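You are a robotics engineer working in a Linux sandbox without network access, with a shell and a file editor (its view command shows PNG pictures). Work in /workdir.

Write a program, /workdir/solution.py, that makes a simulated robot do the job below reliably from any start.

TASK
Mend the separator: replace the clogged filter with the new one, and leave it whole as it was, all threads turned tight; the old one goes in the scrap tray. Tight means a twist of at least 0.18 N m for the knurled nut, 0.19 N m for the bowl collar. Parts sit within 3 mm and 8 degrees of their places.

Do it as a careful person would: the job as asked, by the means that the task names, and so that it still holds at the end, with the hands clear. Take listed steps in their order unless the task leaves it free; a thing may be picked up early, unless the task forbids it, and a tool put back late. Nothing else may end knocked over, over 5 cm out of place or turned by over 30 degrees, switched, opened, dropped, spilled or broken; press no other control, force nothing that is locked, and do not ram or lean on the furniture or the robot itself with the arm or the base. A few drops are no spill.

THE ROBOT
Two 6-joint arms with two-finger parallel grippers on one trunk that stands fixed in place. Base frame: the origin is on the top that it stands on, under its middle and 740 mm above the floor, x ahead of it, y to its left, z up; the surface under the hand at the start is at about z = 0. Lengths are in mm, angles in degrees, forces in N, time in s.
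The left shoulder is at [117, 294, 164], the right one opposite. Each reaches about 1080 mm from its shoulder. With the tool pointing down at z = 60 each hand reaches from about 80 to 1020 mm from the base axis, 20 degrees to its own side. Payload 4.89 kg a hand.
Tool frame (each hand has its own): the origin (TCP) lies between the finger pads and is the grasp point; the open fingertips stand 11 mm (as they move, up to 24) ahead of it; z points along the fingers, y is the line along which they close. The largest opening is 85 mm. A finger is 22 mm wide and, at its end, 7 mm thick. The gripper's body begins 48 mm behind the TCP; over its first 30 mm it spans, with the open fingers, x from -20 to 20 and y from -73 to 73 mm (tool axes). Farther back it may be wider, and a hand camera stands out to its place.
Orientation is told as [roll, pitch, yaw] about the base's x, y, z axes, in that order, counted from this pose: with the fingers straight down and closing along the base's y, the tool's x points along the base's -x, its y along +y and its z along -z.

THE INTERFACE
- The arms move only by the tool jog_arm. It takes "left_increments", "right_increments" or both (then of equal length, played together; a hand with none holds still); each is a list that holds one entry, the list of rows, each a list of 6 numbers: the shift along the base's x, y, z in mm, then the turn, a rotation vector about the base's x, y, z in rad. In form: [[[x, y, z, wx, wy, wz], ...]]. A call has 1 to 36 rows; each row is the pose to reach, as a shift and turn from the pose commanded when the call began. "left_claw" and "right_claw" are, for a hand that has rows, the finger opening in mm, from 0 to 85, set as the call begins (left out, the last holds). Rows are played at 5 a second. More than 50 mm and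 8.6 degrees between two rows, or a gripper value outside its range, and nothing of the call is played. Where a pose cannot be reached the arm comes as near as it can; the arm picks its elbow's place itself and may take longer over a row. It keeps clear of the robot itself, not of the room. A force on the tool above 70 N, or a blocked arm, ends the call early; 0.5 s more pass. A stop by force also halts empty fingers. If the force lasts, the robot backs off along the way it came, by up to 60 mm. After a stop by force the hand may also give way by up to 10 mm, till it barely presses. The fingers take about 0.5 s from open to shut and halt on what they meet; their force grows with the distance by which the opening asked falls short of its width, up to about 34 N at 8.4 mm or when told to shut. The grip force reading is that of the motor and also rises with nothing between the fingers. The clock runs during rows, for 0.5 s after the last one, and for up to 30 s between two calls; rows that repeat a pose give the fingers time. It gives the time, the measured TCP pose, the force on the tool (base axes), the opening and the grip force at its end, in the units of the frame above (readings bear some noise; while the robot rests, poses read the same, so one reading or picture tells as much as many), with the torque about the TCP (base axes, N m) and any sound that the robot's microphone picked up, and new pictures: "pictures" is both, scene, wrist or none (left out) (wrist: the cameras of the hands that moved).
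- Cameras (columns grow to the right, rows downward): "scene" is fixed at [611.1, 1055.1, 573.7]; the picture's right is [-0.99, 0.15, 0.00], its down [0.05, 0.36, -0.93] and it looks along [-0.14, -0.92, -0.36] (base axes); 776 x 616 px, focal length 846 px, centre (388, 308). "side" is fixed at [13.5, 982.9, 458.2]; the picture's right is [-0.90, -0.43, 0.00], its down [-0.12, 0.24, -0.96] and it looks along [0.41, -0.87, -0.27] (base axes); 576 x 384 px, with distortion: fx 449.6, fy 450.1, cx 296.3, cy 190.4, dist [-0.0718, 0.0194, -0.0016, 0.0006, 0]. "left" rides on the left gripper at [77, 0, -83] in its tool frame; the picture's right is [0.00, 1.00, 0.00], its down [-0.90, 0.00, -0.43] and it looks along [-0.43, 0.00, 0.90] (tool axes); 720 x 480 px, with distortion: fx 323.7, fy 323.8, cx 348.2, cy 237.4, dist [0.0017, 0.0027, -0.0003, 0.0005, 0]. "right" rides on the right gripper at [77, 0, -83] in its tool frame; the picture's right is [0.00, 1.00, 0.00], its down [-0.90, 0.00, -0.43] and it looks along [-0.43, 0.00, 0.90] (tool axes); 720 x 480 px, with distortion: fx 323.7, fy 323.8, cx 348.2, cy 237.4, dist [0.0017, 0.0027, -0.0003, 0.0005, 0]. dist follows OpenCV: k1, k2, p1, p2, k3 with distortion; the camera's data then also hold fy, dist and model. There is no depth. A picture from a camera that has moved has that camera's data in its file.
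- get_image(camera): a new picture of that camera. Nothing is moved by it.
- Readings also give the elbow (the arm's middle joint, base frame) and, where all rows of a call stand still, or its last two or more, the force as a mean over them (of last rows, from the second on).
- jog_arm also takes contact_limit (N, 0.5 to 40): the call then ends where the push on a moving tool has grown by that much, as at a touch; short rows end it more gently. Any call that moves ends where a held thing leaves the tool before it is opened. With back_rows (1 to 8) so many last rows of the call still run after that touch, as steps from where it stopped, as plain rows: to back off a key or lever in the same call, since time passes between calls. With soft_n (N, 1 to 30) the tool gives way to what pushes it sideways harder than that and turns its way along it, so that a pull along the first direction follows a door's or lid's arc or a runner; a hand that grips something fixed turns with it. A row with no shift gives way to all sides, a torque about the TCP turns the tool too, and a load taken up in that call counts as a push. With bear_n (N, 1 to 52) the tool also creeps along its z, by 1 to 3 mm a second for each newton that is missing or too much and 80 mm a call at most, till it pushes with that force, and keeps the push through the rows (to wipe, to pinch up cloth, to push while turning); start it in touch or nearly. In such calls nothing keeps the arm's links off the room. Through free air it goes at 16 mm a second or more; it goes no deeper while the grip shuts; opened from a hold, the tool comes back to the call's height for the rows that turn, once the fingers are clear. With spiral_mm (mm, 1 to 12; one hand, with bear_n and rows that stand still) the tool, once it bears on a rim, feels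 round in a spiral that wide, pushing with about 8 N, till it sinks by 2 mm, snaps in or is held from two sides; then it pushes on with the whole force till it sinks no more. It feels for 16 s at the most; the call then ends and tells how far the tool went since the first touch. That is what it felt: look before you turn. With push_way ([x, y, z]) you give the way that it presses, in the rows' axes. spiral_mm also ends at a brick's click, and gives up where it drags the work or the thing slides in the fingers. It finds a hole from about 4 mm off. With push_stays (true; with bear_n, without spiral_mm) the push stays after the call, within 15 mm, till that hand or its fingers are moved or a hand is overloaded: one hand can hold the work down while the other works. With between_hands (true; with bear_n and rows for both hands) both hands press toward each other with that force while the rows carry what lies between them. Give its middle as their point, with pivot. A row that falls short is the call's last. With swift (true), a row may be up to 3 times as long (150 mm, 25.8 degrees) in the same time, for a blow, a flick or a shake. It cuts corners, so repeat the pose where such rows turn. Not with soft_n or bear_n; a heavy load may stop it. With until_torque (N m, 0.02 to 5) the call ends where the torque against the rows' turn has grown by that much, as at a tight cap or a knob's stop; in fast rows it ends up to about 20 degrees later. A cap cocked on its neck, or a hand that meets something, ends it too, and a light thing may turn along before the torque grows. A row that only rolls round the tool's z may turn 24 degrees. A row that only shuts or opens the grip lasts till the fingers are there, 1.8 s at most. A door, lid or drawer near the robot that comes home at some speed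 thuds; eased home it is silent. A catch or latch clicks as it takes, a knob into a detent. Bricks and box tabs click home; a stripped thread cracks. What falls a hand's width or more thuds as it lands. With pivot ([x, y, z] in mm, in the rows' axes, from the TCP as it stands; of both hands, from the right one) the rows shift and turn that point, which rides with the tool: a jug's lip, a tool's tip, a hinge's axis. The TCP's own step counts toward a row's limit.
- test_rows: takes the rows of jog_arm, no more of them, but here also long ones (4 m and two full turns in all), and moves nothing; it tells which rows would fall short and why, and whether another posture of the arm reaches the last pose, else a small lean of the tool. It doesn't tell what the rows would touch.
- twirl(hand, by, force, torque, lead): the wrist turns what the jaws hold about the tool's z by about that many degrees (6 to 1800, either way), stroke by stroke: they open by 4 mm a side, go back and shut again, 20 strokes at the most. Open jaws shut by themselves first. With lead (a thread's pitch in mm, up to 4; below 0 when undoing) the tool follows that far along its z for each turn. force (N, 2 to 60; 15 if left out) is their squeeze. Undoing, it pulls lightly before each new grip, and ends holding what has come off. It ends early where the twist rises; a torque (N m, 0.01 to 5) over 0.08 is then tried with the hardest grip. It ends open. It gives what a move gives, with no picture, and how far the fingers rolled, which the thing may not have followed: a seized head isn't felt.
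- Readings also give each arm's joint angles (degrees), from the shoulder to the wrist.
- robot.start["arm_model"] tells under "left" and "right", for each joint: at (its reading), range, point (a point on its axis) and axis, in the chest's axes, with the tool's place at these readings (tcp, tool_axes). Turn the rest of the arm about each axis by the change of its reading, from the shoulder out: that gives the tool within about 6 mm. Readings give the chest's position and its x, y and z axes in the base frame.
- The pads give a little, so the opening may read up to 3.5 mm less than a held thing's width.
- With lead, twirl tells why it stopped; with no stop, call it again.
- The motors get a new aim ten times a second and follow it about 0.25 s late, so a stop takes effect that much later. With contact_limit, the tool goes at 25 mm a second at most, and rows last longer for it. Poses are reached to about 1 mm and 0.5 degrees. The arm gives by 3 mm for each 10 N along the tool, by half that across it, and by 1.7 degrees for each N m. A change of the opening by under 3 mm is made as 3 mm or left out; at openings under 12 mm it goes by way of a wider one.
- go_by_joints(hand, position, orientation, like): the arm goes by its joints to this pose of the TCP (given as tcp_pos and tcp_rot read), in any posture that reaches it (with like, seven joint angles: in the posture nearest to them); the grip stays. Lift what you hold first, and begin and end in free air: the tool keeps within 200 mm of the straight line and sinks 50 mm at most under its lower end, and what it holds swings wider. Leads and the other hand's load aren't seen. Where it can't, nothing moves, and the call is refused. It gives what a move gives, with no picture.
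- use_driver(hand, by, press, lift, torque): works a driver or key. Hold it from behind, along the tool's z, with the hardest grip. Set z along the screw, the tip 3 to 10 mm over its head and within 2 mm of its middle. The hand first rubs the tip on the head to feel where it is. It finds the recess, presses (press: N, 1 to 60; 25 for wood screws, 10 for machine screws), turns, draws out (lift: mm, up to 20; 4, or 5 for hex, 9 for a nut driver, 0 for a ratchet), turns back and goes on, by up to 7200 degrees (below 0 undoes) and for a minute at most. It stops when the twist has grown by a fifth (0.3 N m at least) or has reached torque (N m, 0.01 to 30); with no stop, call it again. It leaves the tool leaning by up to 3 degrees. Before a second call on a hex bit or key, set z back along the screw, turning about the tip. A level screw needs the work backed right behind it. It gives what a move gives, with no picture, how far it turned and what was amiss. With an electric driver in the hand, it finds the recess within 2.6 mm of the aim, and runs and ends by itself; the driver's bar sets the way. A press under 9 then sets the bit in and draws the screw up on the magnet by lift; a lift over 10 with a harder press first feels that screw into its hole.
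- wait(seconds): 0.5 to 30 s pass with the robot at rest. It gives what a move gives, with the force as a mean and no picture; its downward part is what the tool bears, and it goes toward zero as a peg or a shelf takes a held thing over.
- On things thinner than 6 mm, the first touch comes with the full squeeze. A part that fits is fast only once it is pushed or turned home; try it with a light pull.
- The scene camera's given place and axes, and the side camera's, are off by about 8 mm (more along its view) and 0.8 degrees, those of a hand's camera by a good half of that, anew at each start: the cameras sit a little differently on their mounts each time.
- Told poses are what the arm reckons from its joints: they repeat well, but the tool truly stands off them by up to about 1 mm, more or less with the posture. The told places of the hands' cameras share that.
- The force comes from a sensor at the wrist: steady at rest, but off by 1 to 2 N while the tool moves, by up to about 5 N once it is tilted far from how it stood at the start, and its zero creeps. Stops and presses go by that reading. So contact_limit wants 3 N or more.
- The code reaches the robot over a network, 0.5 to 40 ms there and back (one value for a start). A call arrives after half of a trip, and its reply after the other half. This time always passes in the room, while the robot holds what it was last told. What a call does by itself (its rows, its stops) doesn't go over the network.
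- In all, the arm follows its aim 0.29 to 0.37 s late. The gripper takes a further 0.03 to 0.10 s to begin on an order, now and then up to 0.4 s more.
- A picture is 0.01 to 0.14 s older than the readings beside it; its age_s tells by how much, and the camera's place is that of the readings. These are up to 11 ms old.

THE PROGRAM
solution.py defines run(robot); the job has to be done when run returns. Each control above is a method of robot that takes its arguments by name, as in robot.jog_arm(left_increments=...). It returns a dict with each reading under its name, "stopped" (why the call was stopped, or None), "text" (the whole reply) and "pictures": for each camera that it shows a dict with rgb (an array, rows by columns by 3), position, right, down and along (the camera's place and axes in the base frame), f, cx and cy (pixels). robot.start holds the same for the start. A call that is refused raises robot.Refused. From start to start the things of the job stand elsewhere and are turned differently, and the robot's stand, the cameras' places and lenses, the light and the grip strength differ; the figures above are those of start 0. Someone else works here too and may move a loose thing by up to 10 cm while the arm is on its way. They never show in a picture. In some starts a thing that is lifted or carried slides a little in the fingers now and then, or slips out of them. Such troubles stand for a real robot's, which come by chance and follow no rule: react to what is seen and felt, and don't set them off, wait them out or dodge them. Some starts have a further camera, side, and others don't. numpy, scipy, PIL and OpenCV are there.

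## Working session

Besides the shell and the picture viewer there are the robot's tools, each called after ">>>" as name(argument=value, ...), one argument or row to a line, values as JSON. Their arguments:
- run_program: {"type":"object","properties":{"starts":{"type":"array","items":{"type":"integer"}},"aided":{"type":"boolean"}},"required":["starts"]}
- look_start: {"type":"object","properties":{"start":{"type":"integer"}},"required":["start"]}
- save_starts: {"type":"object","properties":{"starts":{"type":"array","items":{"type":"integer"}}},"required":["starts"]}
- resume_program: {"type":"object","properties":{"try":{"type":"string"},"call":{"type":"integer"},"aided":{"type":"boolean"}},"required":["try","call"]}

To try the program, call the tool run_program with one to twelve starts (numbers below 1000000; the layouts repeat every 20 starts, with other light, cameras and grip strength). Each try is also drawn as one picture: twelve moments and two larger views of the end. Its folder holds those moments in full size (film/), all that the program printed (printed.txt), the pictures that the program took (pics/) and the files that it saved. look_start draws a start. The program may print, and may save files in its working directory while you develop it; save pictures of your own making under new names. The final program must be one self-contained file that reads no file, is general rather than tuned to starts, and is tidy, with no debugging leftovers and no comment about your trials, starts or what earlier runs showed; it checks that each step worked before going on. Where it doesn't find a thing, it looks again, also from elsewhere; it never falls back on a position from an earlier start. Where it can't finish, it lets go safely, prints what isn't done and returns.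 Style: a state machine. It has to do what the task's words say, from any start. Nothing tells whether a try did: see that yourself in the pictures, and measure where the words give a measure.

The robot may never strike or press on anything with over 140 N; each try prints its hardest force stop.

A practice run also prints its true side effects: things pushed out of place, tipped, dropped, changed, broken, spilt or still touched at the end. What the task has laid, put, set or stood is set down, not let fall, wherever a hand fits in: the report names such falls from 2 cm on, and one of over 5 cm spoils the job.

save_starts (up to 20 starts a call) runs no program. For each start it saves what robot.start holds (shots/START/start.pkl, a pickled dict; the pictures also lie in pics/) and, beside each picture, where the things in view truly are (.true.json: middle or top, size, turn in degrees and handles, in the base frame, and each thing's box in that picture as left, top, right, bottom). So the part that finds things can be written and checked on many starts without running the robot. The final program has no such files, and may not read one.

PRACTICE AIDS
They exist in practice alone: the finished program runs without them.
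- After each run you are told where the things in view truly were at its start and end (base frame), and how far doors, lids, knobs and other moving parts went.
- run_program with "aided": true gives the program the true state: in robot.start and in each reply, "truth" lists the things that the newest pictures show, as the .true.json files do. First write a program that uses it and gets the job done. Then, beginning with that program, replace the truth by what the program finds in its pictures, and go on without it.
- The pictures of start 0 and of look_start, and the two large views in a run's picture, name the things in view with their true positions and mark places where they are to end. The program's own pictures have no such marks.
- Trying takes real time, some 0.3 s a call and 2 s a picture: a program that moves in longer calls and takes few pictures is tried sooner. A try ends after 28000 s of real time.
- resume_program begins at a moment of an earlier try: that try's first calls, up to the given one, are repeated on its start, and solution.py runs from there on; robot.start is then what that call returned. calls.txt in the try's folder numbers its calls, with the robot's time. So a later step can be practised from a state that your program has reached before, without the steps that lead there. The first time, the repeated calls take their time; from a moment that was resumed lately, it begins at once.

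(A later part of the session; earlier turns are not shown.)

```bash
cd /workdir && cat src/a_geometry.py src/c_places.py
```

```text
"""Replace the clogged filter of an airbrush water separator.

The right hand does the work and sees with its own camera; the left one is parked.
The job is a state machine (see Job.STEPS): undo the collar, lift off the bowl with the
collar, take off the nut, the baffle disc and the old filter, and build it up again in
the leaflet's order with the new filter.  Lengths are in mm, angles in degrees.
"""
from collections import Counter
from contextlib import suppress
from dataclasses import dataclass
from itertools import product

import cv2
import numpy as np
from scipy.spatial.transform import Rotation

UP = np.array([0.0, 0.0, 1.0])
TOOL_DOWN = np.diag([-1.0, 1.0, -1.0])

# Heights above the table.
BOARD_Z = 8.0
TRAY_FLOOR_Z = 12.0
PLATE_Z = 22.0
TRAY_RIM_Z = 30.0
STEM_TOP = 127.0


@dataclass(frozen=True)
class Part:
    """A round part.  Its foot is the middle of its underside."""
    name: str
    colour: str
    tiers: tuple            # cylinders (radius, from, to), measured up from the foot
    seat: float = 0.0       # height of the foot in the whole separator
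    hole: float = 0.0       # radius of the bore
    grip: float = 0.0       # height of the TCP over the foot when it is held
    width: float = 0.0      # width between the pads when it is held

    @property
    def height(self):
        return max(t[2] for t in self.tiers)

    @property
    def radius(self):
        return max(t[0] for t in self.tiers)

    @property
    def middle(self):
        """Height of the middle of what the camera sees of it."""
        return (self.tiers[0][1] + self.height) / 2


OLD = Part("clogged filter", "soot", ((12.8, 1.0, 28.0),), 76.0, 4.3, 31.0, 26.0)
NEW = Part("new filter", "bronze", ((12.8, 1.0, 28.0),), 76.0, 4.3, 31.0, 26.0)
BAFFLE = Part("baffle disc", "orange", ((15.2, 1.0, 9.0),), 104.0, 4.4, 25.0, 30.5)
NUT = Part("knurled nut", "green", ((13.1, 0.7, 12.3),), 113.0, 4.2, 25.0, 26.6)
# The bowl is clear.  What the camera sees of it is the brass drain, and the collar that goes with it.
BOWL = Part("bowl", "brass", ((4.9, 78.5, 84.0), (2.9, 84.0, 91.0)), 62.5, 0.0, 56.0, 42.0)
COLLAR = Part("bowl collar", "silver", ((28.2, 0.0, 18.5),))
BOWL_BODY = ((28.5, 0.0, 19.0), (21.5, 19.0, 48.0), (21.5, 48.0, 78.5), (5.0, 78.5, 91.0))
BOWL_SHOULDER = 59.0    # here a lying bowl can be gripped, wherever its collar has slid
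STEM = Part("stem", "brass", ((3.8, 76.0, 125.4), (3.05, 125.4, STEM_TOP)))
BARBS = Part("hose barbs", "brass", ((6.5, -52.0, -26.0), (6.5, 26.0, 52.0)), 35.0)
HEAD_TIERS = ((23.7, 51.0, 60.0), (13.4, 75.0, 76.0))
HEAD_BLOCKS = (((53.5, 53.5), 50.0), ((14.0, 68.0), 41.0), ((10.5, 104.0), 40.0))      # the body and its hose barbs


def with_collar(height):
    """The bowl with its collar, which slides on it, at a height over its foot."""
    return Part(BOWL.name, BOWL.colour, ((28.2, height, height + 18.5), *BOWL.tiers), hole=21.8)


def unit(v):
    v = np.asarray(v, float)
    return v / np.maximum(np.linalg.norm(v, axis=-1, keepdims=True), 1e-9)


def turn(rotvec):
    return Rotation.from_rotvec(rotvec).as_matrix()


def tool_axes(angles):
    """The tool's axes, as columns, for [roll, pitch, yaw]."""
    return Rotation.from_euler("xyz", angles, degrees=True).as_matrix() @ TOOL_DOWN


def tool_angles(axes):
    """[roll, pitch, yaw] for the tool's axes, with the yaw in the wrist's range."""
    m = axes @ TOOL_DOWN
    roll, pitch, yaw = np.degrees(np.arctan2([m[2, 1], -m[2, 0], m[1, 0]], [m[2, 2], np.hypot(*m[2, 1:]), m[0, 0]]))
    return np.array([roll, pitch, (yaw + 135) % 360 - 135])


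def upright(xy, z, yaw=0.0):
    """A tool pose with the fingers straight down."""
    return np.array([xy[0], xy[1], z, 0.0, 0.0, yaw])


def heading(yaw):
    return np.array([np.cos(np.radians(yaw)), np.sin(np.radians(yaw))])


def at(xy, z):
    return np.array([xy[0], xy[1], z], float)


def apart(a, b):
    return float(np.hypot(a[0] - b[0], a[1] - b[1]))


def across(axis):
    """Two unit vectors square to `axis` and to each other."""
    first = unit(np.cross(axis, np.eye(3)[np.argmin(np.abs(axis))]))
    return first, np.cross(axis, first)


@dataclass
class Pose:
    foot: np.ndarray
    axis: np.ndarray
    support: float = 0.0    # share of the outline that edges in the pictures bear out

    @property
    def tilt(self):
        return float(np.degrees(np.arccos(np.clip(self.axis[2], -1, 1))))

    def point(self, height):
        return self.foot + height * self.axis

    def flipped(self, part):
        """The same place for a part that is alike at both ends."""
        return Pose(self.point(part.height), -self.axis, self.support)

    def base(self, part):
        """The point under a part's middle, level with its lowest edge."""
        lowest = min(self.foot[2], self.point(part.height)[2]) - part.width / 2 * np.sin(np.radians(self.tilt))
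        return at(self.point(part.height / 2), lowest)




# A plan of the table: a grid of points that pictures are sampled on.
CELL = 2.0
PLAN = np.dstack(np.meshgrid(np.arange(-40, 700, CELL), np.arange(-440, 560, CELL), indexing="ij"))


def plan_pixels(view, z):
    return view.project(np.dstack([PLAN, np.full(PLAN.shape[:2], z)]))


def plan_of(view, colour, z):
    """A colour map of the picture, laid out on the level `z`."""
    return view.sample(view.colour(colour), plan_pixels(view, z))


@dataclass
class Box:
    """Something oblong on the table, seen from above."""
    centre: np.ndarray
    yaw: float
    size: tuple
    top: float

    def ahead(self, xy, quarter=0):
        """How far points lie from its middle along its first side, or a quarter turn on."""
        return (np.asarray(xy)[..., :2] - self.centre) @ heading(self.yaw + 90 * quarter)

    def depth(self, xy):
        """How far points lie inside its edge."""
        return np.minimum(*(self.size[quarter] / 2 - np.abs(self.ahead(xy, quarter)) for quarter in (0, 1)))


def find_box(inside, around, size, top, least):
    """The oblong of `size` that is fullest of the plan `inside` and ringed by `around`, or None."""
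    half = int((np.hypot(*size) / 2 + 12) / CELL)
    grid = np.dstack(np.mgrid[-half:half + 1, -half:half + 1]) * CELL

    def best_at(yaw):
        depth = Box(np.zeros(2), yaw, size, top).depth(grid)
        body, ring = ramp(depth, CELL), ramp(-depth, CELL) * ramp(depth + 10, CELL)
        score = sum(cv2.filter2D(plan, -1, np.float32(kernel / kernel.sum()), borderType=cv2.BORDER_CONSTANT)
                    for plan, kernel in ((inside, body), (around, ring))) / 2
        cell = np.unravel_index(score.argmax(), score.shape)
        return float(score[cell]), yaw, cell

    _, yaw, _ = max(map(best_at, np.arange(-90.0, 90.0, 10.0)))
    _, yaw, _ = max(map(best_at, yaw + np.arange(-4.0, 5.0, 4.0)))
    score, yaw, cell = max(map(best_at, yaw + np.arange(-2.0, 2.1, 1.0)))
    return Box(PLAN[cell].copy(), yaw, size, top) if score > least else None


def find_board(view):
    blue = plan_of(view, "blue", BOARD_Z)
    return find_box(blue, 1 - blue, (280.0, 580.0), BOARD_Z, 0.72)


def find_plate(view, board):
    blue, red = plan_of(view, "blue", PLATE_Z), plan_of(view, "red", PLATE_Z)
    return find_box(np.float32((1 - blue) * (1 - red) * (board.depth(PLAN) > 0)), blue, (110.0, 150.0), PLATE_Z, 0.75)


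def find_tray(view):
    red = plan_of(view, "red", TRAY_RIM_Z - 2)
    return find_box(red, 1 - red, (100.0, 90.0), TRAY_RIM_Z, 0.75)


def patch_plans(view, part, levels, known):
    """How much each point on each level looks like a lone patch of the part's colour and size.
    The (part, pose) pairs in `known` are blanked out of the picture."""
    shown = view.colour(part.colour).copy()
    for other, pose in known:
        pixels = np.vstack(silhouette(view, other, pose))
        shown[tuple(pixels[view.sees(pixels)].T[::-1])] = 0
    reach = np.linalg.norm(np.mgrid[-21:22, -21:22], axis=0) * CELL
    disc, ring = reach <= 0.85 * part.radius, (reach > part.radius + 6) & (reach < part.radius + 14)
    kernel = np.float32(disc / disc.sum() - ring / ring.sum())
    for z in levels:
        pixels = plan_pixels(view, z)
        clear_of_fingers = pixels[..., 1] < view.matrix[1, 2] + 50
        yield cv2.GaussianBlur(cv2.filter2D(view.sample(shown, pixels), -1, kernel), (0, 0), 1.0) * clear_of_fingers


def patches(views, part, allowed, levels, known):
    """Points in space where two pictures agree on such a patch, and their scores."""
    plans = np.sort([list(patch_plans(view, part, levels, known)) for view in views], axis=0)
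    agreed = np.sqrt(plans[-2:].clip(0).prod(0))
    score = agreed.max(0) * allowed
    peaks = (score > 0.15) & (score == cv2.dilate(score, np.ones((13, 13), np.uint8)))
    return np.c_[PLAN[peaks], levels[agreed.argmax(0)[peaks]]], score[peaks]


def is_bare(view, board, xy, radius):
    """Whether a picture shows nothing but the board within `radius` of a place."""
    blue = cv2.blur(plan_of(view, "blue", BOARD_Z), (7, 7))
    return blue[(np.linalg.norm(PLAN - xy, axis=-1) < radius) & (board.depth(PLAN) > 10)].min() > 0.3


def leaning(lean, way):
    """An axis that leans by so many degrees toward a heading."""
    return at(np.sin(np.radians(lean)) * heading(way), np.cos(np.radians(lean)))


def merit(views, part, pose):
    return pose.support + 0.5 * np.mean([likeness(view, part, pose) for view in views])


def fit_loosely(views, part, pose):
    return fit(views, part, pose, ANY_WAY, [(way, 12.0) for way in across(pose.axis)])


def fit_ring(views, part, point):
    """The pose of a ring whose middle or upper face is near a point, however it stands, leans or lies."""
    axes = [UP] + [leaning(lean, way) for lean, ways in ((25, range(0, 360, 60)), (55, range(0, 360, 60)),
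                                                         (90, range(0, 180, 30))) for way in ways]
    tries = [fit_loosely(views, part, Pose(point - sunk * UP - part.middle * axis, axis))
             for axis in axes for sunk in (0.0, part.height - part.middle)]
    best = fit_loosely(views, part, max(tries, key=lambda pose: merit(views, part, pose)))
    return best if best.axis[2] >= 0 else best.flipped(part)


def fit_bowl(views, point):
    """The pose of the bowl whose drain is near a point.  The collar is loose on it and may sit askew,
    so the axis is taken from the collar's middle to the drain."""
    ways = range(0, 360, 15)
    seeds = [(UP, 0)] + [(leaning(lean, way), 0) for lean in (12, 25, 45, 70) for way in ways]
    seeds += [(leaning(lean, way), slid) for lean, slid, way in product((90, 102), range(-10, 35, 11), ways)]
    tries = [fit_loosely(views, COLLAR, Pose(point + (slid - BOWL.middle) * axis, axis)) for axis, slid in seeds]
    collar = fit_loosely(views, COLLAR, max(tries, key=lambda pose: merit(views, COLLAR, pose)))
    axis = unit(point - collar.point(COLLAR.middle))
    drain = fit(views, BOWL, Pose(point - BOWL.middle * axis, axis), ANY_WAY, reaches=(5, 3, 2, 2))
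    axis = unit(drain.point(BOWL.middle) - collar.point(COLLAR.middle))
    support = (axis @ collar.axis > 0.9) * (collar.support + drain.support) / 2
    return Pose(drain.point(BOWL.middle) - BOWL.middle * axis, axis, support)


def fit_standing(views, part, foot):
    """The pose of a part that stands level near a point.  Each picture is fitted by itself."""
    first, second = (fit([view], with_collar(0) if part is BOWL else part, Pose(foot, UP), LEVEL) for view in views)
    agree = apart(first.foot, second.foot) < 3
    return Pose((first.foot + second.foot) / 2, UP, agree * min(first.support, second.support))


def fit_on_stem(views, part, hub):
    """The pose of a part that is on the stem, at any height, or None."""
    heights = np.arange(part.seat - 1, STEM_TOP + 2, 2.5)
    seeds = sorted((Pose(at(hub, z), UP) for z in heights), key=lambda pose: -merit(views, part, pose))
    shifts = (((1, 0, 0), 1.0), ((0, 1, 0), 1.0), ((0, 0, 1), 3.0))
    tries = [fit(views, part, pose, shifts, reaches=(4, 3, 2, 2)) for pose in seeds[:5]]
    best = max(tries, key=lambda pose: merit(views, part, pose))
    alike = min(likeness(view, part, best) for view in views)
    return best if best.support > 0.5 and alike > 0.3 and apart(best.foot, hub) < 4 else None
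```

```bash
cd /workdir && cat src/b_vision.py
```

```text
# ---------------------------------------------------------------------------- vision

BOARD_TINT = np.array([0.60, 0.785, 1.0])
# Hue from, hue to, and the saturations between which a pixel comes to count.
COLOURS = {
    "blue": (185.0, 240.0, 0.12, 0.20),
    "red": (-25.0, 13.0, 0.41, 0.49),
    "orange": (10.0, 32.0, 0.36, 0.58),
    "bronze": (27.0, 50.0, 0.45, 0.65),
    "brass": (28.0, 65.0, 0.24, 0.32),
    "green": (63.0, 172.0, 0.14, 0.24),
    "brown": (5.0, 45.0, 0.08, 0.20),
}


def ramp(x, width):
    return np.clip(0.5 + x / width, 0.0, 1.0)


class View:
    """A picture of the hand camera, with the camera's mount and colour cast corrected."""

    def __init__(self, picture, mount=None, gains=(1.0, 1.0, 1.0)):
        self.picture = picture
        left, _, right = np.linalg.svd(np.array([picture[k] for k in ("right", "down", "along")]).T)
        self.told_axes = left @ right
        self.matrix = np.array([[picture["f"], 0, picture["cx"]],
                                [0, picture.get("fy", picture["f"]), picture["cy"]], [0, 0, 1]], float)
        self.dist = np.array(picture.get("dist", np.zeros(5)), float)
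        self.remount(np.zeros(6) if mount is None else mount)
        rgb = picture["rgb"].astype(np.float32) * (np.float32(gains) / 255)
        self.rgb = np.clip(cv2.GaussianBlur(rgb, (0, 0), 0.7), 0, 1)
        self.hsv = cv2.cvtColor(self.rgb, cv2.COLOR_RGB2HSV)
        self.lab = cv2.cvtColor(self.rgb, cv2.COLOR_RGB2Lab) * np.float32([0.7, 1.0, 1.0])
        self.maps = {}

    def remount(self, mount):
        self.eye = np.asarray(self.picture["position"], float) + self.told_axes @ mount[:3]
        self.axes = self.told_axes @ turn(mount[3:])

    def project(self, points):
        q = (np.asarray(points, float) - self.eye) @ self.axes
        depth = np.maximum(q[..., 2], 1.0)
        x, y = np.clip(q[..., 0] / depth, -3, 3), np.clip(q[..., 1] / depth, -3, 3)
        k1, k2, p1, p2, k3 = self.dist
        r2 = x * x + y * y
        radial = 1 + r2 * (k1 + r2 * (k2 + r2 * k3))
        u = x * radial + 2 * p1 * x * y + p2 * (r2 + 2 * x * x)
        v = y * radial + 2 * p2 * x * y + p1 * (r2 + 2 * y * y)
        return np.stack([u, v], -1) * np.diag(self.matrix)[:2] + self.matrix[:2, 2]

    def rays(self, pixels):
        flat = cv2.undistortPoints(np.reshape(pixels, (-1, 1, 2)).astype(float), self.matrix, self.dist)
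        return np.c_[flat[:, 0], np.ones(len(flat))] @ self.axes.T

    def on_level(self, pixels, z):
        rays = self.rays(pixels)
        return self.eye + rays * ((z - self.eye[2]) / np.minimum(rays[:, 2:], -1e-3))

    def sees(self, pixels, margin=3):
        rows, cols = self.rgb.shape[:2]
        u, v = pixels[..., 0], pixels[..., 1]
        return (u > margin) & (u < cols - 1 - margin) & (v > margin) & (v < rows - 1 - margin)

    @staticmethod
    def sample(image, pixels):
        return cv2.remap(image, pixels.astype(np.float32), None, cv2.INTER_LINEAR)

    def colour(self, name):
        """How well each pixel has the named colour, 0 to 1."""
        if name not in self.maps:
            hue, sat, val = cv2.split(self.hsv)
            if name == "soot":
                score = ramp(0.40 - val, 0.12) * (0.4 + 0.6 * self.colour("brown"))
                score = score * (1 - self.colour("blue")) * (1 - self.colour("red")) * ramp(0.6 - sat, 0.15)
            elif name == "silver":
                score = ramp(0.17 - sat, 0.1) * ramp(val - 0.33, 0.1)
            else:
                low, high, pale, full = COLOURS[name]
                glare = ramp(val - 0.95, 0.06) * (low > 0)      # where red is clipped, warm colours go pale yellow
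                high = high + 18 * glare
                off = np.abs((hue - (low + high) / 2 + 180) % 360 - 180)
                score = ramp((high - low) / 2 - off, 4.0) * ramp(sat + 0.06 * glare - (pale + full) / 2, full - pale)
                score = score * ramp(val - 0.07, 0.04)
                if name == "brass":
                    score = np.maximum(score, ramp(val - 0.92, 0.04) * ramp(sat - 0.1, 0.06) * (off < 25))
            self.maps[name] = score.astype(np.float32)
        return self.maps[name]


def white_balance(view):
    """Channel gains that give the work board its known tint."""
    board = view.rgb[view.colour("blue") > 0.9]
    if len(board) < 3000:
        return np.ones(3)
    lit = board[board[:, 2] >= np.median(board[:, 2])]
    gains = BOARD_TINT / np.median(lit / lit[:, 2:], axis=0)
    green = np.clip(gains[1] / np.sqrt(gains[0] * gains[2]), 0.92, 1.08)
    warm = np.clip(np.sqrt(gains[0] / gains[2]), 0.94, 1.06) ** 0.5
    return np.array([warm, green, 1 / warm])


def outline(part, pose, eye):
    """Points and tangents on the edges of a part that can be seen from `eye`."""
    axis, sight = pose.axis, eye - pose.foot
    level = sight @ axis
    reach = np.linalg.norm(sight - level * axis)
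    near = unit(sight - level * axis) if reach > 1e-6 else across(axis)[0]
    side = np.cross(axis, near)
    points, tangents = [], []

    def arc(radius, height, half):
        count = max(3, int(half / np.pi * (14 + 2.2 * radius)))
        angle = ((np.arange(count) + 0.5) / count * 2 - 1)[:, None] * half
        points.append(pose.point(height) + radius * (np.cos(angle) * near + np.sin(angle) * side))
        tangents.append(np.cos(angle) * side - np.sin(angle) * near)

    for radius, low, high in part.tiers:
        half = np.arccos(min(1.0, radius / max(reach, 1e-6)))
        for height, facing in ((high, level > high), (low, level < low)):
            if facing:
                arc(radius, height, np.pi)
                if 0 < part.hole < radius and abs(level - height) > 0.4 * reach:
                    arc(part.hole, height, np.pi)
            elif half > 0.3:
                arc(radius, height, half)
        if half > 0.3:
            heights = np.linspace(low, high, int((high - low) / 2.5) + 3)[1:-1, None]
            for sign in (1, -1):
                points.append(pose.point(heights) + radius * (np.cos(half) * near + sign * np.sin(half) * side))
                tangents.append(np.tile(axis, (len(heights), 1)))
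    points, tangents = np.vstack(points), np.vstack(tangents)
    if len(part.tiers) > 1:
        way = points[:, None] + unit(eye - points)[:, None] * np.geomspace(0.5, 80, 40)[:, None] - pose.foot
        height = way @ axis
        radial = np.linalg.norm(way - height[..., None] * axis, axis=-1)
        hidden = np.any([(radial < r - 0.1) & (height > a) & (height < b) for r, a, b in part.tiers], (0, 2))
        points, tangents = points[~hidden], tangents[~hidden]
    return points, tangents


def find_edges(view, points, tangents, reach):
    """For each model point the strongest colour edge across it, within `reach` pixels."""
    pixels = view.project(points)
    along = unit(view.project(points + 0.2 * tangents) - pixels)
    normals = np.c_[-along[:, 1], along[:, 0]]
    steps = np.arange(-reach - 1.0, reach + 1.01, 0.5)
    line = pixels[:, None] + steps[None, :, None] * normals[:, None]
    profile = sum(view.sample(view.lab, line + k * along[:, None]) for k in (-0.8, 0.0, 0.8)) / 3
    slope = np.linalg.norm(profile[:, 2:] - profile[:, :-2], axis=-1)
    steps = steps[1:-1]
    peak = (slope[:, 1:-1] >= slope[:, :-2]) & (slope[:, 1:-1] >= slope[:, 2:])
    merit = peak * slope[:, 1:-1] * np.exp(-0.5 * (steps[1:-1] / (0.8 * reach)) ** 2)
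    best, rows = merit.argmax(1) + 1, np.arange(len(points))
    before, top, after = (slope[rows, best + k] for k in (-1, 0, 1))
    shift = steps[best] + 0.25 * (before - after) / np.minimum(before - 2 * top + after, -1e-6)
    weight = np.clip((top - 1.0) / 4.0, 0, 1) * (merit.max(1) > 0) * view.sees(pixels, reach + 2)
    return pixels + np.clip(shift, -reach, reach)[:, None] * normals, normals, weight


def adjust(state, sigmas, place, part, views, reaches):
    """Robust least squares of `state` on edges.  `place(state)` gives the part's pose and may
    remount the views; `sigmas` are the spreads of the prior about the first state."""
    first, state = np.array(state, float), np.array(state, float)
    sigmas = np.array(sigmas, float)
    for reach in reaches:
        pose = place(state)
        frame = np.array([*across(pose.axis), pose.axis])
        matches = []
        for view in views:
            points, tangents = outline(part, pose, view.eye)
            matches.append((points - pose.foot, *find_edges(view, points, tangents, reach)))

        def misses(s):
            moved = place(s)
            spin = turn(np.cross(frame[2], moved.axis))
            return np.concatenate([((v.project(moved.foot + m[0] @ spin.T) - m[1]) * m[2]).sum(1)
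                                   for v, m in zip(views, matches)])

        strength = np.concatenate([m[3] for m in matches])
        miss = misses(state)
        nudges = np.diag(np.minimum(sigmas, 1.0) * 1e-2)
        slopes = np.array([(misses(state + n) - miss) / n.sum() for n in nudges]).T
        step = np.zeros(len(state))
        for scale in (0.6 * reach, 0.35 * reach, 0.25 * reach, 0.25 * reach):
            weight = strength / (1 + ((miss + slopes @ step) / scale) ** 2)
            step = np.linalg.solve(slopes.T @ (slopes * weight[:, None]) + np.diag(sigmas ** -2),
                                   -slopes.T @ (miss * weight) - (state - first) * sigmas ** -2)
        state = state + step
    borne = np.minimum(2 * strength, 1) * (np.abs(misses(state)) < 1.2)
    shares = [float(b.mean()) for b in np.split(borne, np.cumsum([len(m[0]) for m in matches])[:-1])]
    return state, shares


def fit(views, part, pose, shifts, tilts=(), reaches=(7, 5, 3, 2, 2)):
    """Refine a pose.  `shifts` and `tilts` list what may change, as (direction, spread)."""
    ways = np.array([way for way, _ in (*shifts, *tilts)], float)
    n = len(shifts)

    def place(state):
        axis = turn(np.radians(state[n:] @ ways[n:])) @ pose.axis
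        return Pose(pose.point(part.middle) + state[:n] @ ways[:n] - part.middle * axis, axis)

    sigmas = [spread for _, spread in (*shifts, *tilts)]
    state, shares = adjust(np.zeros(len(ways)), sigmas, place, part, views, reaches)
    result = place(state)
    result.support = min(shares)
    return result


LEVEL = (((1, 0, 0), 5.0), ((0, 1, 0), 5.0))
ANY_WAY = (*LEVEL, ((0, 0, 1), 5.0))
NEARBY = np.array([(0, 0), (0, 4), (0, -4), (4, 0), (-4, 0)])     # pixels: where else a fit is begun


def silhouette(view, part, pose):
    """Pixels inside the picture of a part, and pixels just round it."""
    first, second = across(pose.axis)
    angle = np.linspace(0, 2 * np.pi, 24, endpoint=False)[:, None]
    ring = np.cos(angle) * first + np.sin(angle) * second
    hulls = [view.project(np.vstack([pose.point(low) + r * ring, pose.point(high) + r * ring]))
             for r, low, high in part.tiers]
    corner = np.floor(np.vstack(hulls).min(0)) - 8
    size = np.minimum(np.ceil(np.vstack(hulls).max(0) - corner).astype(int) + 8, 600)
    body = np.zeros(size[::-1], np.uint8)
    for hull in hulls:
        cv2.fillConvexPoly(body, cv2.convexHull(np.int32(np.round((hull - corner) * 8))), 1, shift=3)
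    rim = cv2.dilate(body, cv2.getStructuringElement(cv2.MORPH_ELLIPSE, (9, 9))) - body
    return (np.argwhere(body)[:, ::-1] + corner).astype(int), (np.argwhere(rim)[:, ::-1] + corner).astype(int)


def match(view, members, reach):
    """The shift in pixels, up to `reach`, at which (part, pose) pairs fit their colours best."""
    total = 0
    for part, pose in members:
        inside, rim = silhouette(view, part, pose)
        low, high = rim.min(0), rim.max(0) + 1
        kernel = np.zeros((high - low)[::-1], np.float32)
        kernel[tuple((inside - low).T[::-1])] = 1 / len(inside)
        kernel[tuple((rim - low).T[::-1])] = -0.7 / len(rim)
        cols, rows = np.meshgrid(*(np.arange(a - reach, b + reach) for a, b in zip(low, high)))
        window = view.sample(view.colour(part.colour), np.dstack([cols, rows]))
        total = total + cv2.matchTemplate(window, kernel, cv2.TM_CCORR) / len(members)
    _, score, _, where = cv2.minMaxLoc(total)
    return np.array(where, float) - reach, score


def slide(view, pose, height, shift):
    """The pose moved level so that its point at `height` moves by `shift` in the picture."""
    point = pose.point(height)
    return Pose(pose.foot + view.on_level(view.project(point) + shift, point[2])[0] - point, pose.axis)


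def sight(view, part, pose, reach, beside=()):
    """A part within `reach` pixels of a pose, at that pose's height and lean, or None.
    `beside` lists (part, pose) pairs that stand with it."""
    pose = slide(view, pose, part.middle, match(view, [(part, pose), *beside], reach)[0])
    if beside:
        pose = slide(view, pose, part.middle, match(view, [(part, pose)], 6)[0])
    tries = [fit([view], part, slide(view, pose, part.middle, start), LEVEL, reaches=(3, 2, 2)) for start in NEARBY]
    best = max(tries, key=lambda p: p.support + 0.5 * likeness(view, part, p))
    return best if best.support > 0.45 and likeness(view, part, best) > 0.3 else None


def sight_head(view, stack, hub, reach):
    """The open head, with the parts that are on its stem, within `reach` pixels of a place, or None."""
    pose = Pose(at(hub, 0.0), UP)
    marks = [(part, Pose(at(hub, z), UP)) for part, z in stack.items()] or [(STEM, pose)]
    shift, alike = match(view, marks, reach)
    tiers = [(r, z + low, z + high) for part, z in stack.items() for r, low, high in part.tiers]
    head = Part("head", STEM.colour, (*HEAD_TIERS, *STEM.tiers, *tiers))
    tries = [fit([view], head, slide(view, pose, STEM.middle, shift + 2 * start), LEVEL) for start in NEARBY]
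    best = max(tries, key=lambda p: p.support)
    return best if best.support > 0.45 and alike > 0.25 else None


def likeness(view, part, pose):
    return match(view, [(part, pose)], 0)[1]


MOUNT_SPREAD = np.array([4.0, 4.0, 4.0, 0.008, 0.008, 0.008])


def calibrate(views, sightings):
    """The camera's true seat on the hand and the separator's axis, from views of the drain."""
    pixels = [v.project(s.point(BOWL.middle)) for v, s in zip(views, sightings)]
    sigmas = np.r_[50.0, 50.0, MOUNT_SPREAD]

    def place(state):
        for view in views:
            view.remount(state[2:])
        return Pose(at(state, BOWL.seat), UP)

    def misses(state):
        point = place(state).point(BOWL.middle)
        return np.concatenate([v.project(point) - p for v, p in zip(views, pixels)])

    first = np.r_[np.mean([s.foot[:2] for s in sightings], axis=0), np.zeros(6)]
    state = first.copy()
    for scale in (10.0, 3.0, 1.5, 1.0, 1.0):
        miss = misses(state)
        slopes = np.array([(misses(state + n) - miss) / n.sum() for n in np.diag(sigmas * 1e-3)]).T
        weight = 1 / (1 + (miss / scale) ** 2) / 0.3 ** 2
        state = state + np.linalg.solve(slopes.T @ (slopes * weight[:, None]) + np.diag(sigmas ** -2),
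                                        -slopes.T @ (miss * weight) - (state - first) * sigmas ** -2)
    return state[2:], state[:2], np.linalg.norm(misses(state).reshape(-1, 2), axis=1)
```

```bash
cd /workdir && cat src/d_arm.py
```

```text
# ------------------------------------------------------------------------------- arm

class Trouble(Exception):
    """A step cannot be finished."""


class Dropped(Exception):
    """What the hand held has left it."""


class Arm:
    """One arm.  A pose is [x, y, z, roll, pitch, yaw]; the yaw is not wrapped."""

    def __init__(self, robot, side):
        self.robot, self.side, self.reply = robot, side, robot.start
        self.aim = self.measured(0.0)
        self.holding = False
        self.tare = self.force[2]

    def read(self, name):
        return np.array(self.reply[f"{self.side}_{name}"], float)

    def measured(self, near_yaw=None):
        pose = np.r_[self.read("tcp_pos"), self.read("tcp_rot")]
        near_yaw = self.aim[5] if near_yaw is None else near_yaw
        pose[5] = near_yaw + (pose[5] - near_yaw + 180) % 360 - 180
        return pose

    @property
    def opening(self):
        return float(self.read("grip_width"))

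    @property
    def force(self):
        return self.read("mean force" if f"{self.side}_mean force" in self.reply else "ft_force")

    @property
    def load(self):
        """How much harder the tool is pulled down than when it was last free, N."""
        return self.tare - self.force[2]

    def rows(self, poses):
        back = tool_axes(self.aim[3:]).T
        rows = [[*(p[:3] - self.aim[:3]), *Rotation.from_matrix(tool_axes(p[3:]) @ back).as_rotvec()] for p in poses]
        return {f"{self.side}_increments": [np.array(rows).tolist()]}

    def play(self, poses, claw=None, **options):
        """Go through the poses.  False if the arm was stopped on the way."""
        if claw is not None:
            options[f"{self.side}_claw"] = float(claw)
        for first in range(0, len(poses), 36):
            part = poses[first:first + 36]
            self.reply = self.robot.jog_arm(**self.rows(part), **options)
            reached = self.measured((self.aim[5] + part[-1][5]) / 2)
            stopped = bool(self.reply["stopped"])
            short = "out of reach" in self.reply["text"] and np.abs(reached - part[-1]).max() > 4
            self.aim = reached if stopped or short else part[-1].copy()
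            if self.holding and (self.opening < 5 or "left the" in (self.reply["stopped"] or "")):
                raise Dropped("the part has slipped from the fingers")
            if stopped:
                return False
            if short:
                raise Trouble(f"the {self.side} arm cannot reach a pose")
        return True

    def line(self, goals, step=40.0, angle=8.0):
        """Poses on straight lines through the goals."""
        poses, start = [], self.aim
        for goal in goals:
            change = goal - start
            count = int(np.ceil(max(np.linalg.norm(change[:3]) / step, np.abs(change[3:]).sum() / angle, 1e-3)))
            poses += [start + change * (k + 1) / count for k in range(count)] + [goal]
            start = goal
        return poses

    def move(self, *goals, step=40.0, **options):
        if not self.play(self.line(goals, step), **options):
            raise Trouble(f"the {self.side} arm was stopped: {self.reply['stopped']}")

    def feel(self, goal, limit=4.0, step=2.0):
        """Go slowly to a pose.  True if something was touched on the way."""
        return not self.play(self.line([goal], step), contact_limit=limit)

    def rest(self, **options):
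        self.play([self.aim] * 3, **options)

    def open_fingers(self, opening):
        self.holding = False
        self.rest(claw=min(opening, 85.0))
        self.tare = self.force[2]

    def shut_fingers(self, width):
        """True if the fingers have shut on something of that width."""
        self.rest(claw=0.0)
        return abs(self.opening - width) < 3

    def can_reach(self, goals):
        poses = self.line(goals, 150.0, 60.0)
        return "every row is in reach" in self.robot.test_rows(**self.rows(poses))["text"]

    def picture(self):
        """A picture at rest in free air; later moves count from where the tool truly is."""
        self.rest(pictures="wrist")
        self.aim, self.tare = self.measured(), self.force[2]
        return self.reply["pictures"][self.side]

    def twist_at(self, pose, hub):
        """Step to a pose and read the torque on the tool about the upright through `hub`, N m."""
        self.play([pose] * 3)
        lever = self.read("tcp_pos") - at(hub, 0)
        return float(self.read("torque")[2] + np.cross(lever, self.force)[2] / 1000)


def backed(pose, distance):
    """A tool pose drawn back along the fingers."""
    return pose - np.r_[distance * tool_axes(pose[3:])[:, 2], 0.0, 0.0, 0.0]


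def raised(pose, height):
    return pose + np.array([0.0, 0.0, height, 0.0, 0.0, 0.0])


def at_least(pose, z):
    return raised(pose, max(0.0, z - pose[2]))


# ------------------------------------------------------------------- grips and room

SLACK = 15.0            # the open fingers stand this much wider than a part
PAD = 14.0              # the middle of the pads' hold lies this far ahead of the TCP
PITCHES = (-48.0, 58.0)  # between these the wrist stays off the table


def fingertips(opening):
    """The corners of the fingertips in tool axes."""
    ahead = 24 - 13 * (opening / 85) ** 2
    return np.array([(x, y * (opening / 2 + 7), ahead) for x in (-11, 11) for y in (-1, 1)])


def hand_spheres(opening):
    """The hand as spheres (x, y, z, radius) in tool axes; the first 24 are the pads."""
    half, ahead = opening / 2, fingertips(opening)[0, 2]
    sides = [(x, half + 3.5, ahead - back, 3.5) for x in (-7.5, 0, 7.5) for back in (3.5, 10, 17, 25)]
    sides += [(0, half + 12, -14, 12), (0, half + 15, -38, 15), (0, 28 + 0.6 * half, -62, 20)]
    body = [(0, 0, -68, 20), (0, 0, -102, 40), (0, 0, -145, 46), (0, 0, -190, 50), (0, 0, -242, 60),
            (77, 0, -83, 26), (52, 0, -112, 20), (-44, 0, -112, 27)]
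    return np.array([(x, sign * y, z, r) for x, y, z, r in sides for sign in (1, -1)] + body, float)


def slab(xy, yaw, size, top):
    return (xy[0], xy[1], yaw, size[0] / 2, size[1] / 2, 0.0, top)


def post(xy, radius, top):
    return (xy[0], xy[1], 0.0, 0.0, 0.0, radius, top)


def posts_of(part, pose):
    """Posts that stand for a part, however it lies."""
    lean = np.sin(np.radians(pose.tilt))
    ends = [(pose.point(height), radius) for radius, *heights in (BOWL_BODY if part is BOWL else part.tiers)
            for height in heights]
    return [post(point, radius, point[2] + radius * lean) for point, radius in ends]


def distances(points, solids):
    """From each point to each upright solid (x, y, yaw, half length, half width, rounding, top)."""
    dx, dy = points[:, :1] - solids[:, 0], points[:, 1:2] - solids[:, 1]
    cos, sin = heading(solids[:, 2])
    beside = np.hypot(np.maximum(np.abs(dx * cos + dy * sin) - solids[:, 3], 0),
                      np.maximum(np.abs(dy * cos - dx * sin) - solids[:, 4], 0)) - solids[:, 5]
    return np.hypot(np.maximum(beside, 0), np.maximum(points[:, 2:] - solids[:, 6], 0))


def clearance(pose, opening, solids):
    """The least gap between the hand and the solids, leaving out a floor just under the pads."""
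    axes, spheres = tool_axes(pose[3:]), hand_spheres(opening)
    gaps = distances(pose[:3] + spheres[:, :3] @ axes.T, solids) - spheres[:, 3:]
    gaps[:24, solids[:, 6] < pose[2] + (fingertips(opening) @ axes[2]).min() - 0.5] = np.inf
    return float(gaps.min())


@dataclass
class Reach:
    """A tool pose to choose from."""
    tool: np.ndarray
    opening: float
    cost: float             # worth so many mm of room
    width: float = 0.0      # of what it grips


def holds(part, pose):
    """Ways for the pads to meet a loose part, as (point, closing direction, finger direction, width, cost):
    along its axis, aslant, across it, or by its end faces."""
    lies = pose.tilt > 50
    ends = [pose, pose.flipped(part)] if lies and part is not BOWL else [pose]
    level = unit(np.cross(UP, pose.axis)) if pose.tilt > 1 else np.array([0.0, 1.0, 0.0])
    for end in ends:
        middle, upper = end.point(part.height / 2), end.point(part.grip - PAD)
        if lies and part is BOWL:
            middle = upper = end.point(BOWL_SHOULDER)
        for spin, lean in product(range(0, 360, 15), (0, 15, -15, 30, -30, -40, 50, 56, 90)):
            closing = turn(np.radians(spin) * end.axis) @ level
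            along = turn(np.radians(lean) * closing) @ -end.axis
            yield middle if lean == 90 else upper, closing, along, part.width, abs(lean) / 4
        for swing in (0, 20, -20) if len(ends) == 2 else ():
            along = turn(np.radians(swing) * end.axis) @ np.cross(end.axis, unit(np.cross(end.axis, UP)))
            yield middle, end.axis, along, part.height, 30 + abs(swing) / 10


def grasps(part, pose):
    """The tool poses for these holds, with the fingertips clear of the floor; for tight places also
    with a narrower opening, a higher grip or one near the edge of the pads."""
    floor, top = pose.base(part)[2], max(solid[-1] for solid in posts_of(part, pose))
    variants = list(product((SLACK, 7.0), (0.0, 5.0, 11.0) if top - floor > 27 else (0.0, 2.5), (0.0, 6.0, -6.0)))
    for point, closing, along, width, cost in holds(part, pose):
        axes = np.array([np.cross(closing, along), closing, along]).T
        roll, pitch, yaw = tool_angles(axes)
        if abs(roll) < 35 and PITCHES[0] < pitch < PITCHES[1]:
            lowest = floor + 1.5 - (fingertips(width) @ axes[2]).min()
            for slack, higher, aside in variants:
                x, y, z = point - PAD * along + aside * axes[:, 0]
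                tool = np.array([x, y, max(z, lowest) + higher, roll, pitch, yaw])
                cramped = 0.8 * (SLACK - slack) + 3.5 * np.sqrt(higher) + 1.4 * abs(aside)
                yield Reach(tool, width + slack, cost + abs(roll) / 8 + abs(yaw) / 200 + cramped, width)


def lean_of(grip):
    """The pitch at which the tool holds a part upright; `grip` is the part's pose in tool axes."""
    return float(np.degrees(np.arctan2(grip.axis[0], -grip.axis[2]))) if abs(grip.axis[1]) < 0.5 else 90.0


def in_base(grip, tool):
    axes = tool_axes(tool[3:])
    return Pose(tool[:3] + axes @ grip.foot, axes @ grip.axis, grip.support)


def in_tool(pose, tool):
    axes = tool_axes(tool[3:])
    return Pose(axes.T @ (pose.foot - tool[:3]), axes.T @ pose.axis, pose.support)


def resting(part, grip, point, yaw):
    """The tool pose that rests a held part on a point: standing if the grip allows it, else lying."""
    lean = lean_of(grip)
    tool = np.array([0.0, 0.0, 0.0, 0.0, lean if abs(lean) < 65 else lean - np.copysign(90, lean), yaw])
    base = in_base(grip, tool).base(part)
    base[2] = min(base[2], (fingertips(part.width) @ tool_axes(tool[3:])[2]).min() - 0.6)
    return tool + np.r_[point - base, 0.0, 0.0, 0.0]


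@dataclass(frozen=True)
class Thread:
    """A threaded part and how the hand turns it."""
    name: str
    pitch: float
    travel: float           # degrees from tight to free
    z: float                # height of the grip's middle when it is tight
    ahead: float            # how far that middle lies ahead of the TCP
    tilt: float             # lean of the fingers
    width: float
    sweep: tuple            # yaws between which a stroke turns
    stride: float           # degrees a row
    needed: float           # N m that count as tight
    goal: float             # N m that it is turned to
    watch: float            # N m that end a brisk stroke
    hard_seat: bool         # whether it has to be eased on to its seat

    def rise(self, undone):
        return self.pitch * float(np.clip(undone, 0, self.travel)) / 360

    def pose(self, hub, yaw, undone):
        """The tool pose on the part when it is undone by that many degrees."""
        return backed(np.r_[at(hub, self.z + self.rise(undone)), 0.0, -self.tilt, yaw], self.ahead)


COLLAR_THREAD = Thread(name="bowl collar", pitch=2.0, travel=1120.0, z=66.5, ahead=10.0, tilt=46.0, width=57.0,
                       sweep=(0.0, 120.0), stride=8.0, needed=0.19, goal=0.45, watch=0.55, hard_seat=True)
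NUT_THREAD = Thread(name="knurled nut", pitch=1.25, travel=2140.0, z=137.0, ahead=0.0, tilt=0.0, width=26.4,
                    sweep=(-90.0, 180.0), stride=15.0, needed=0.18, goal=0.31, watch=0.1, hard_seat=False)
```

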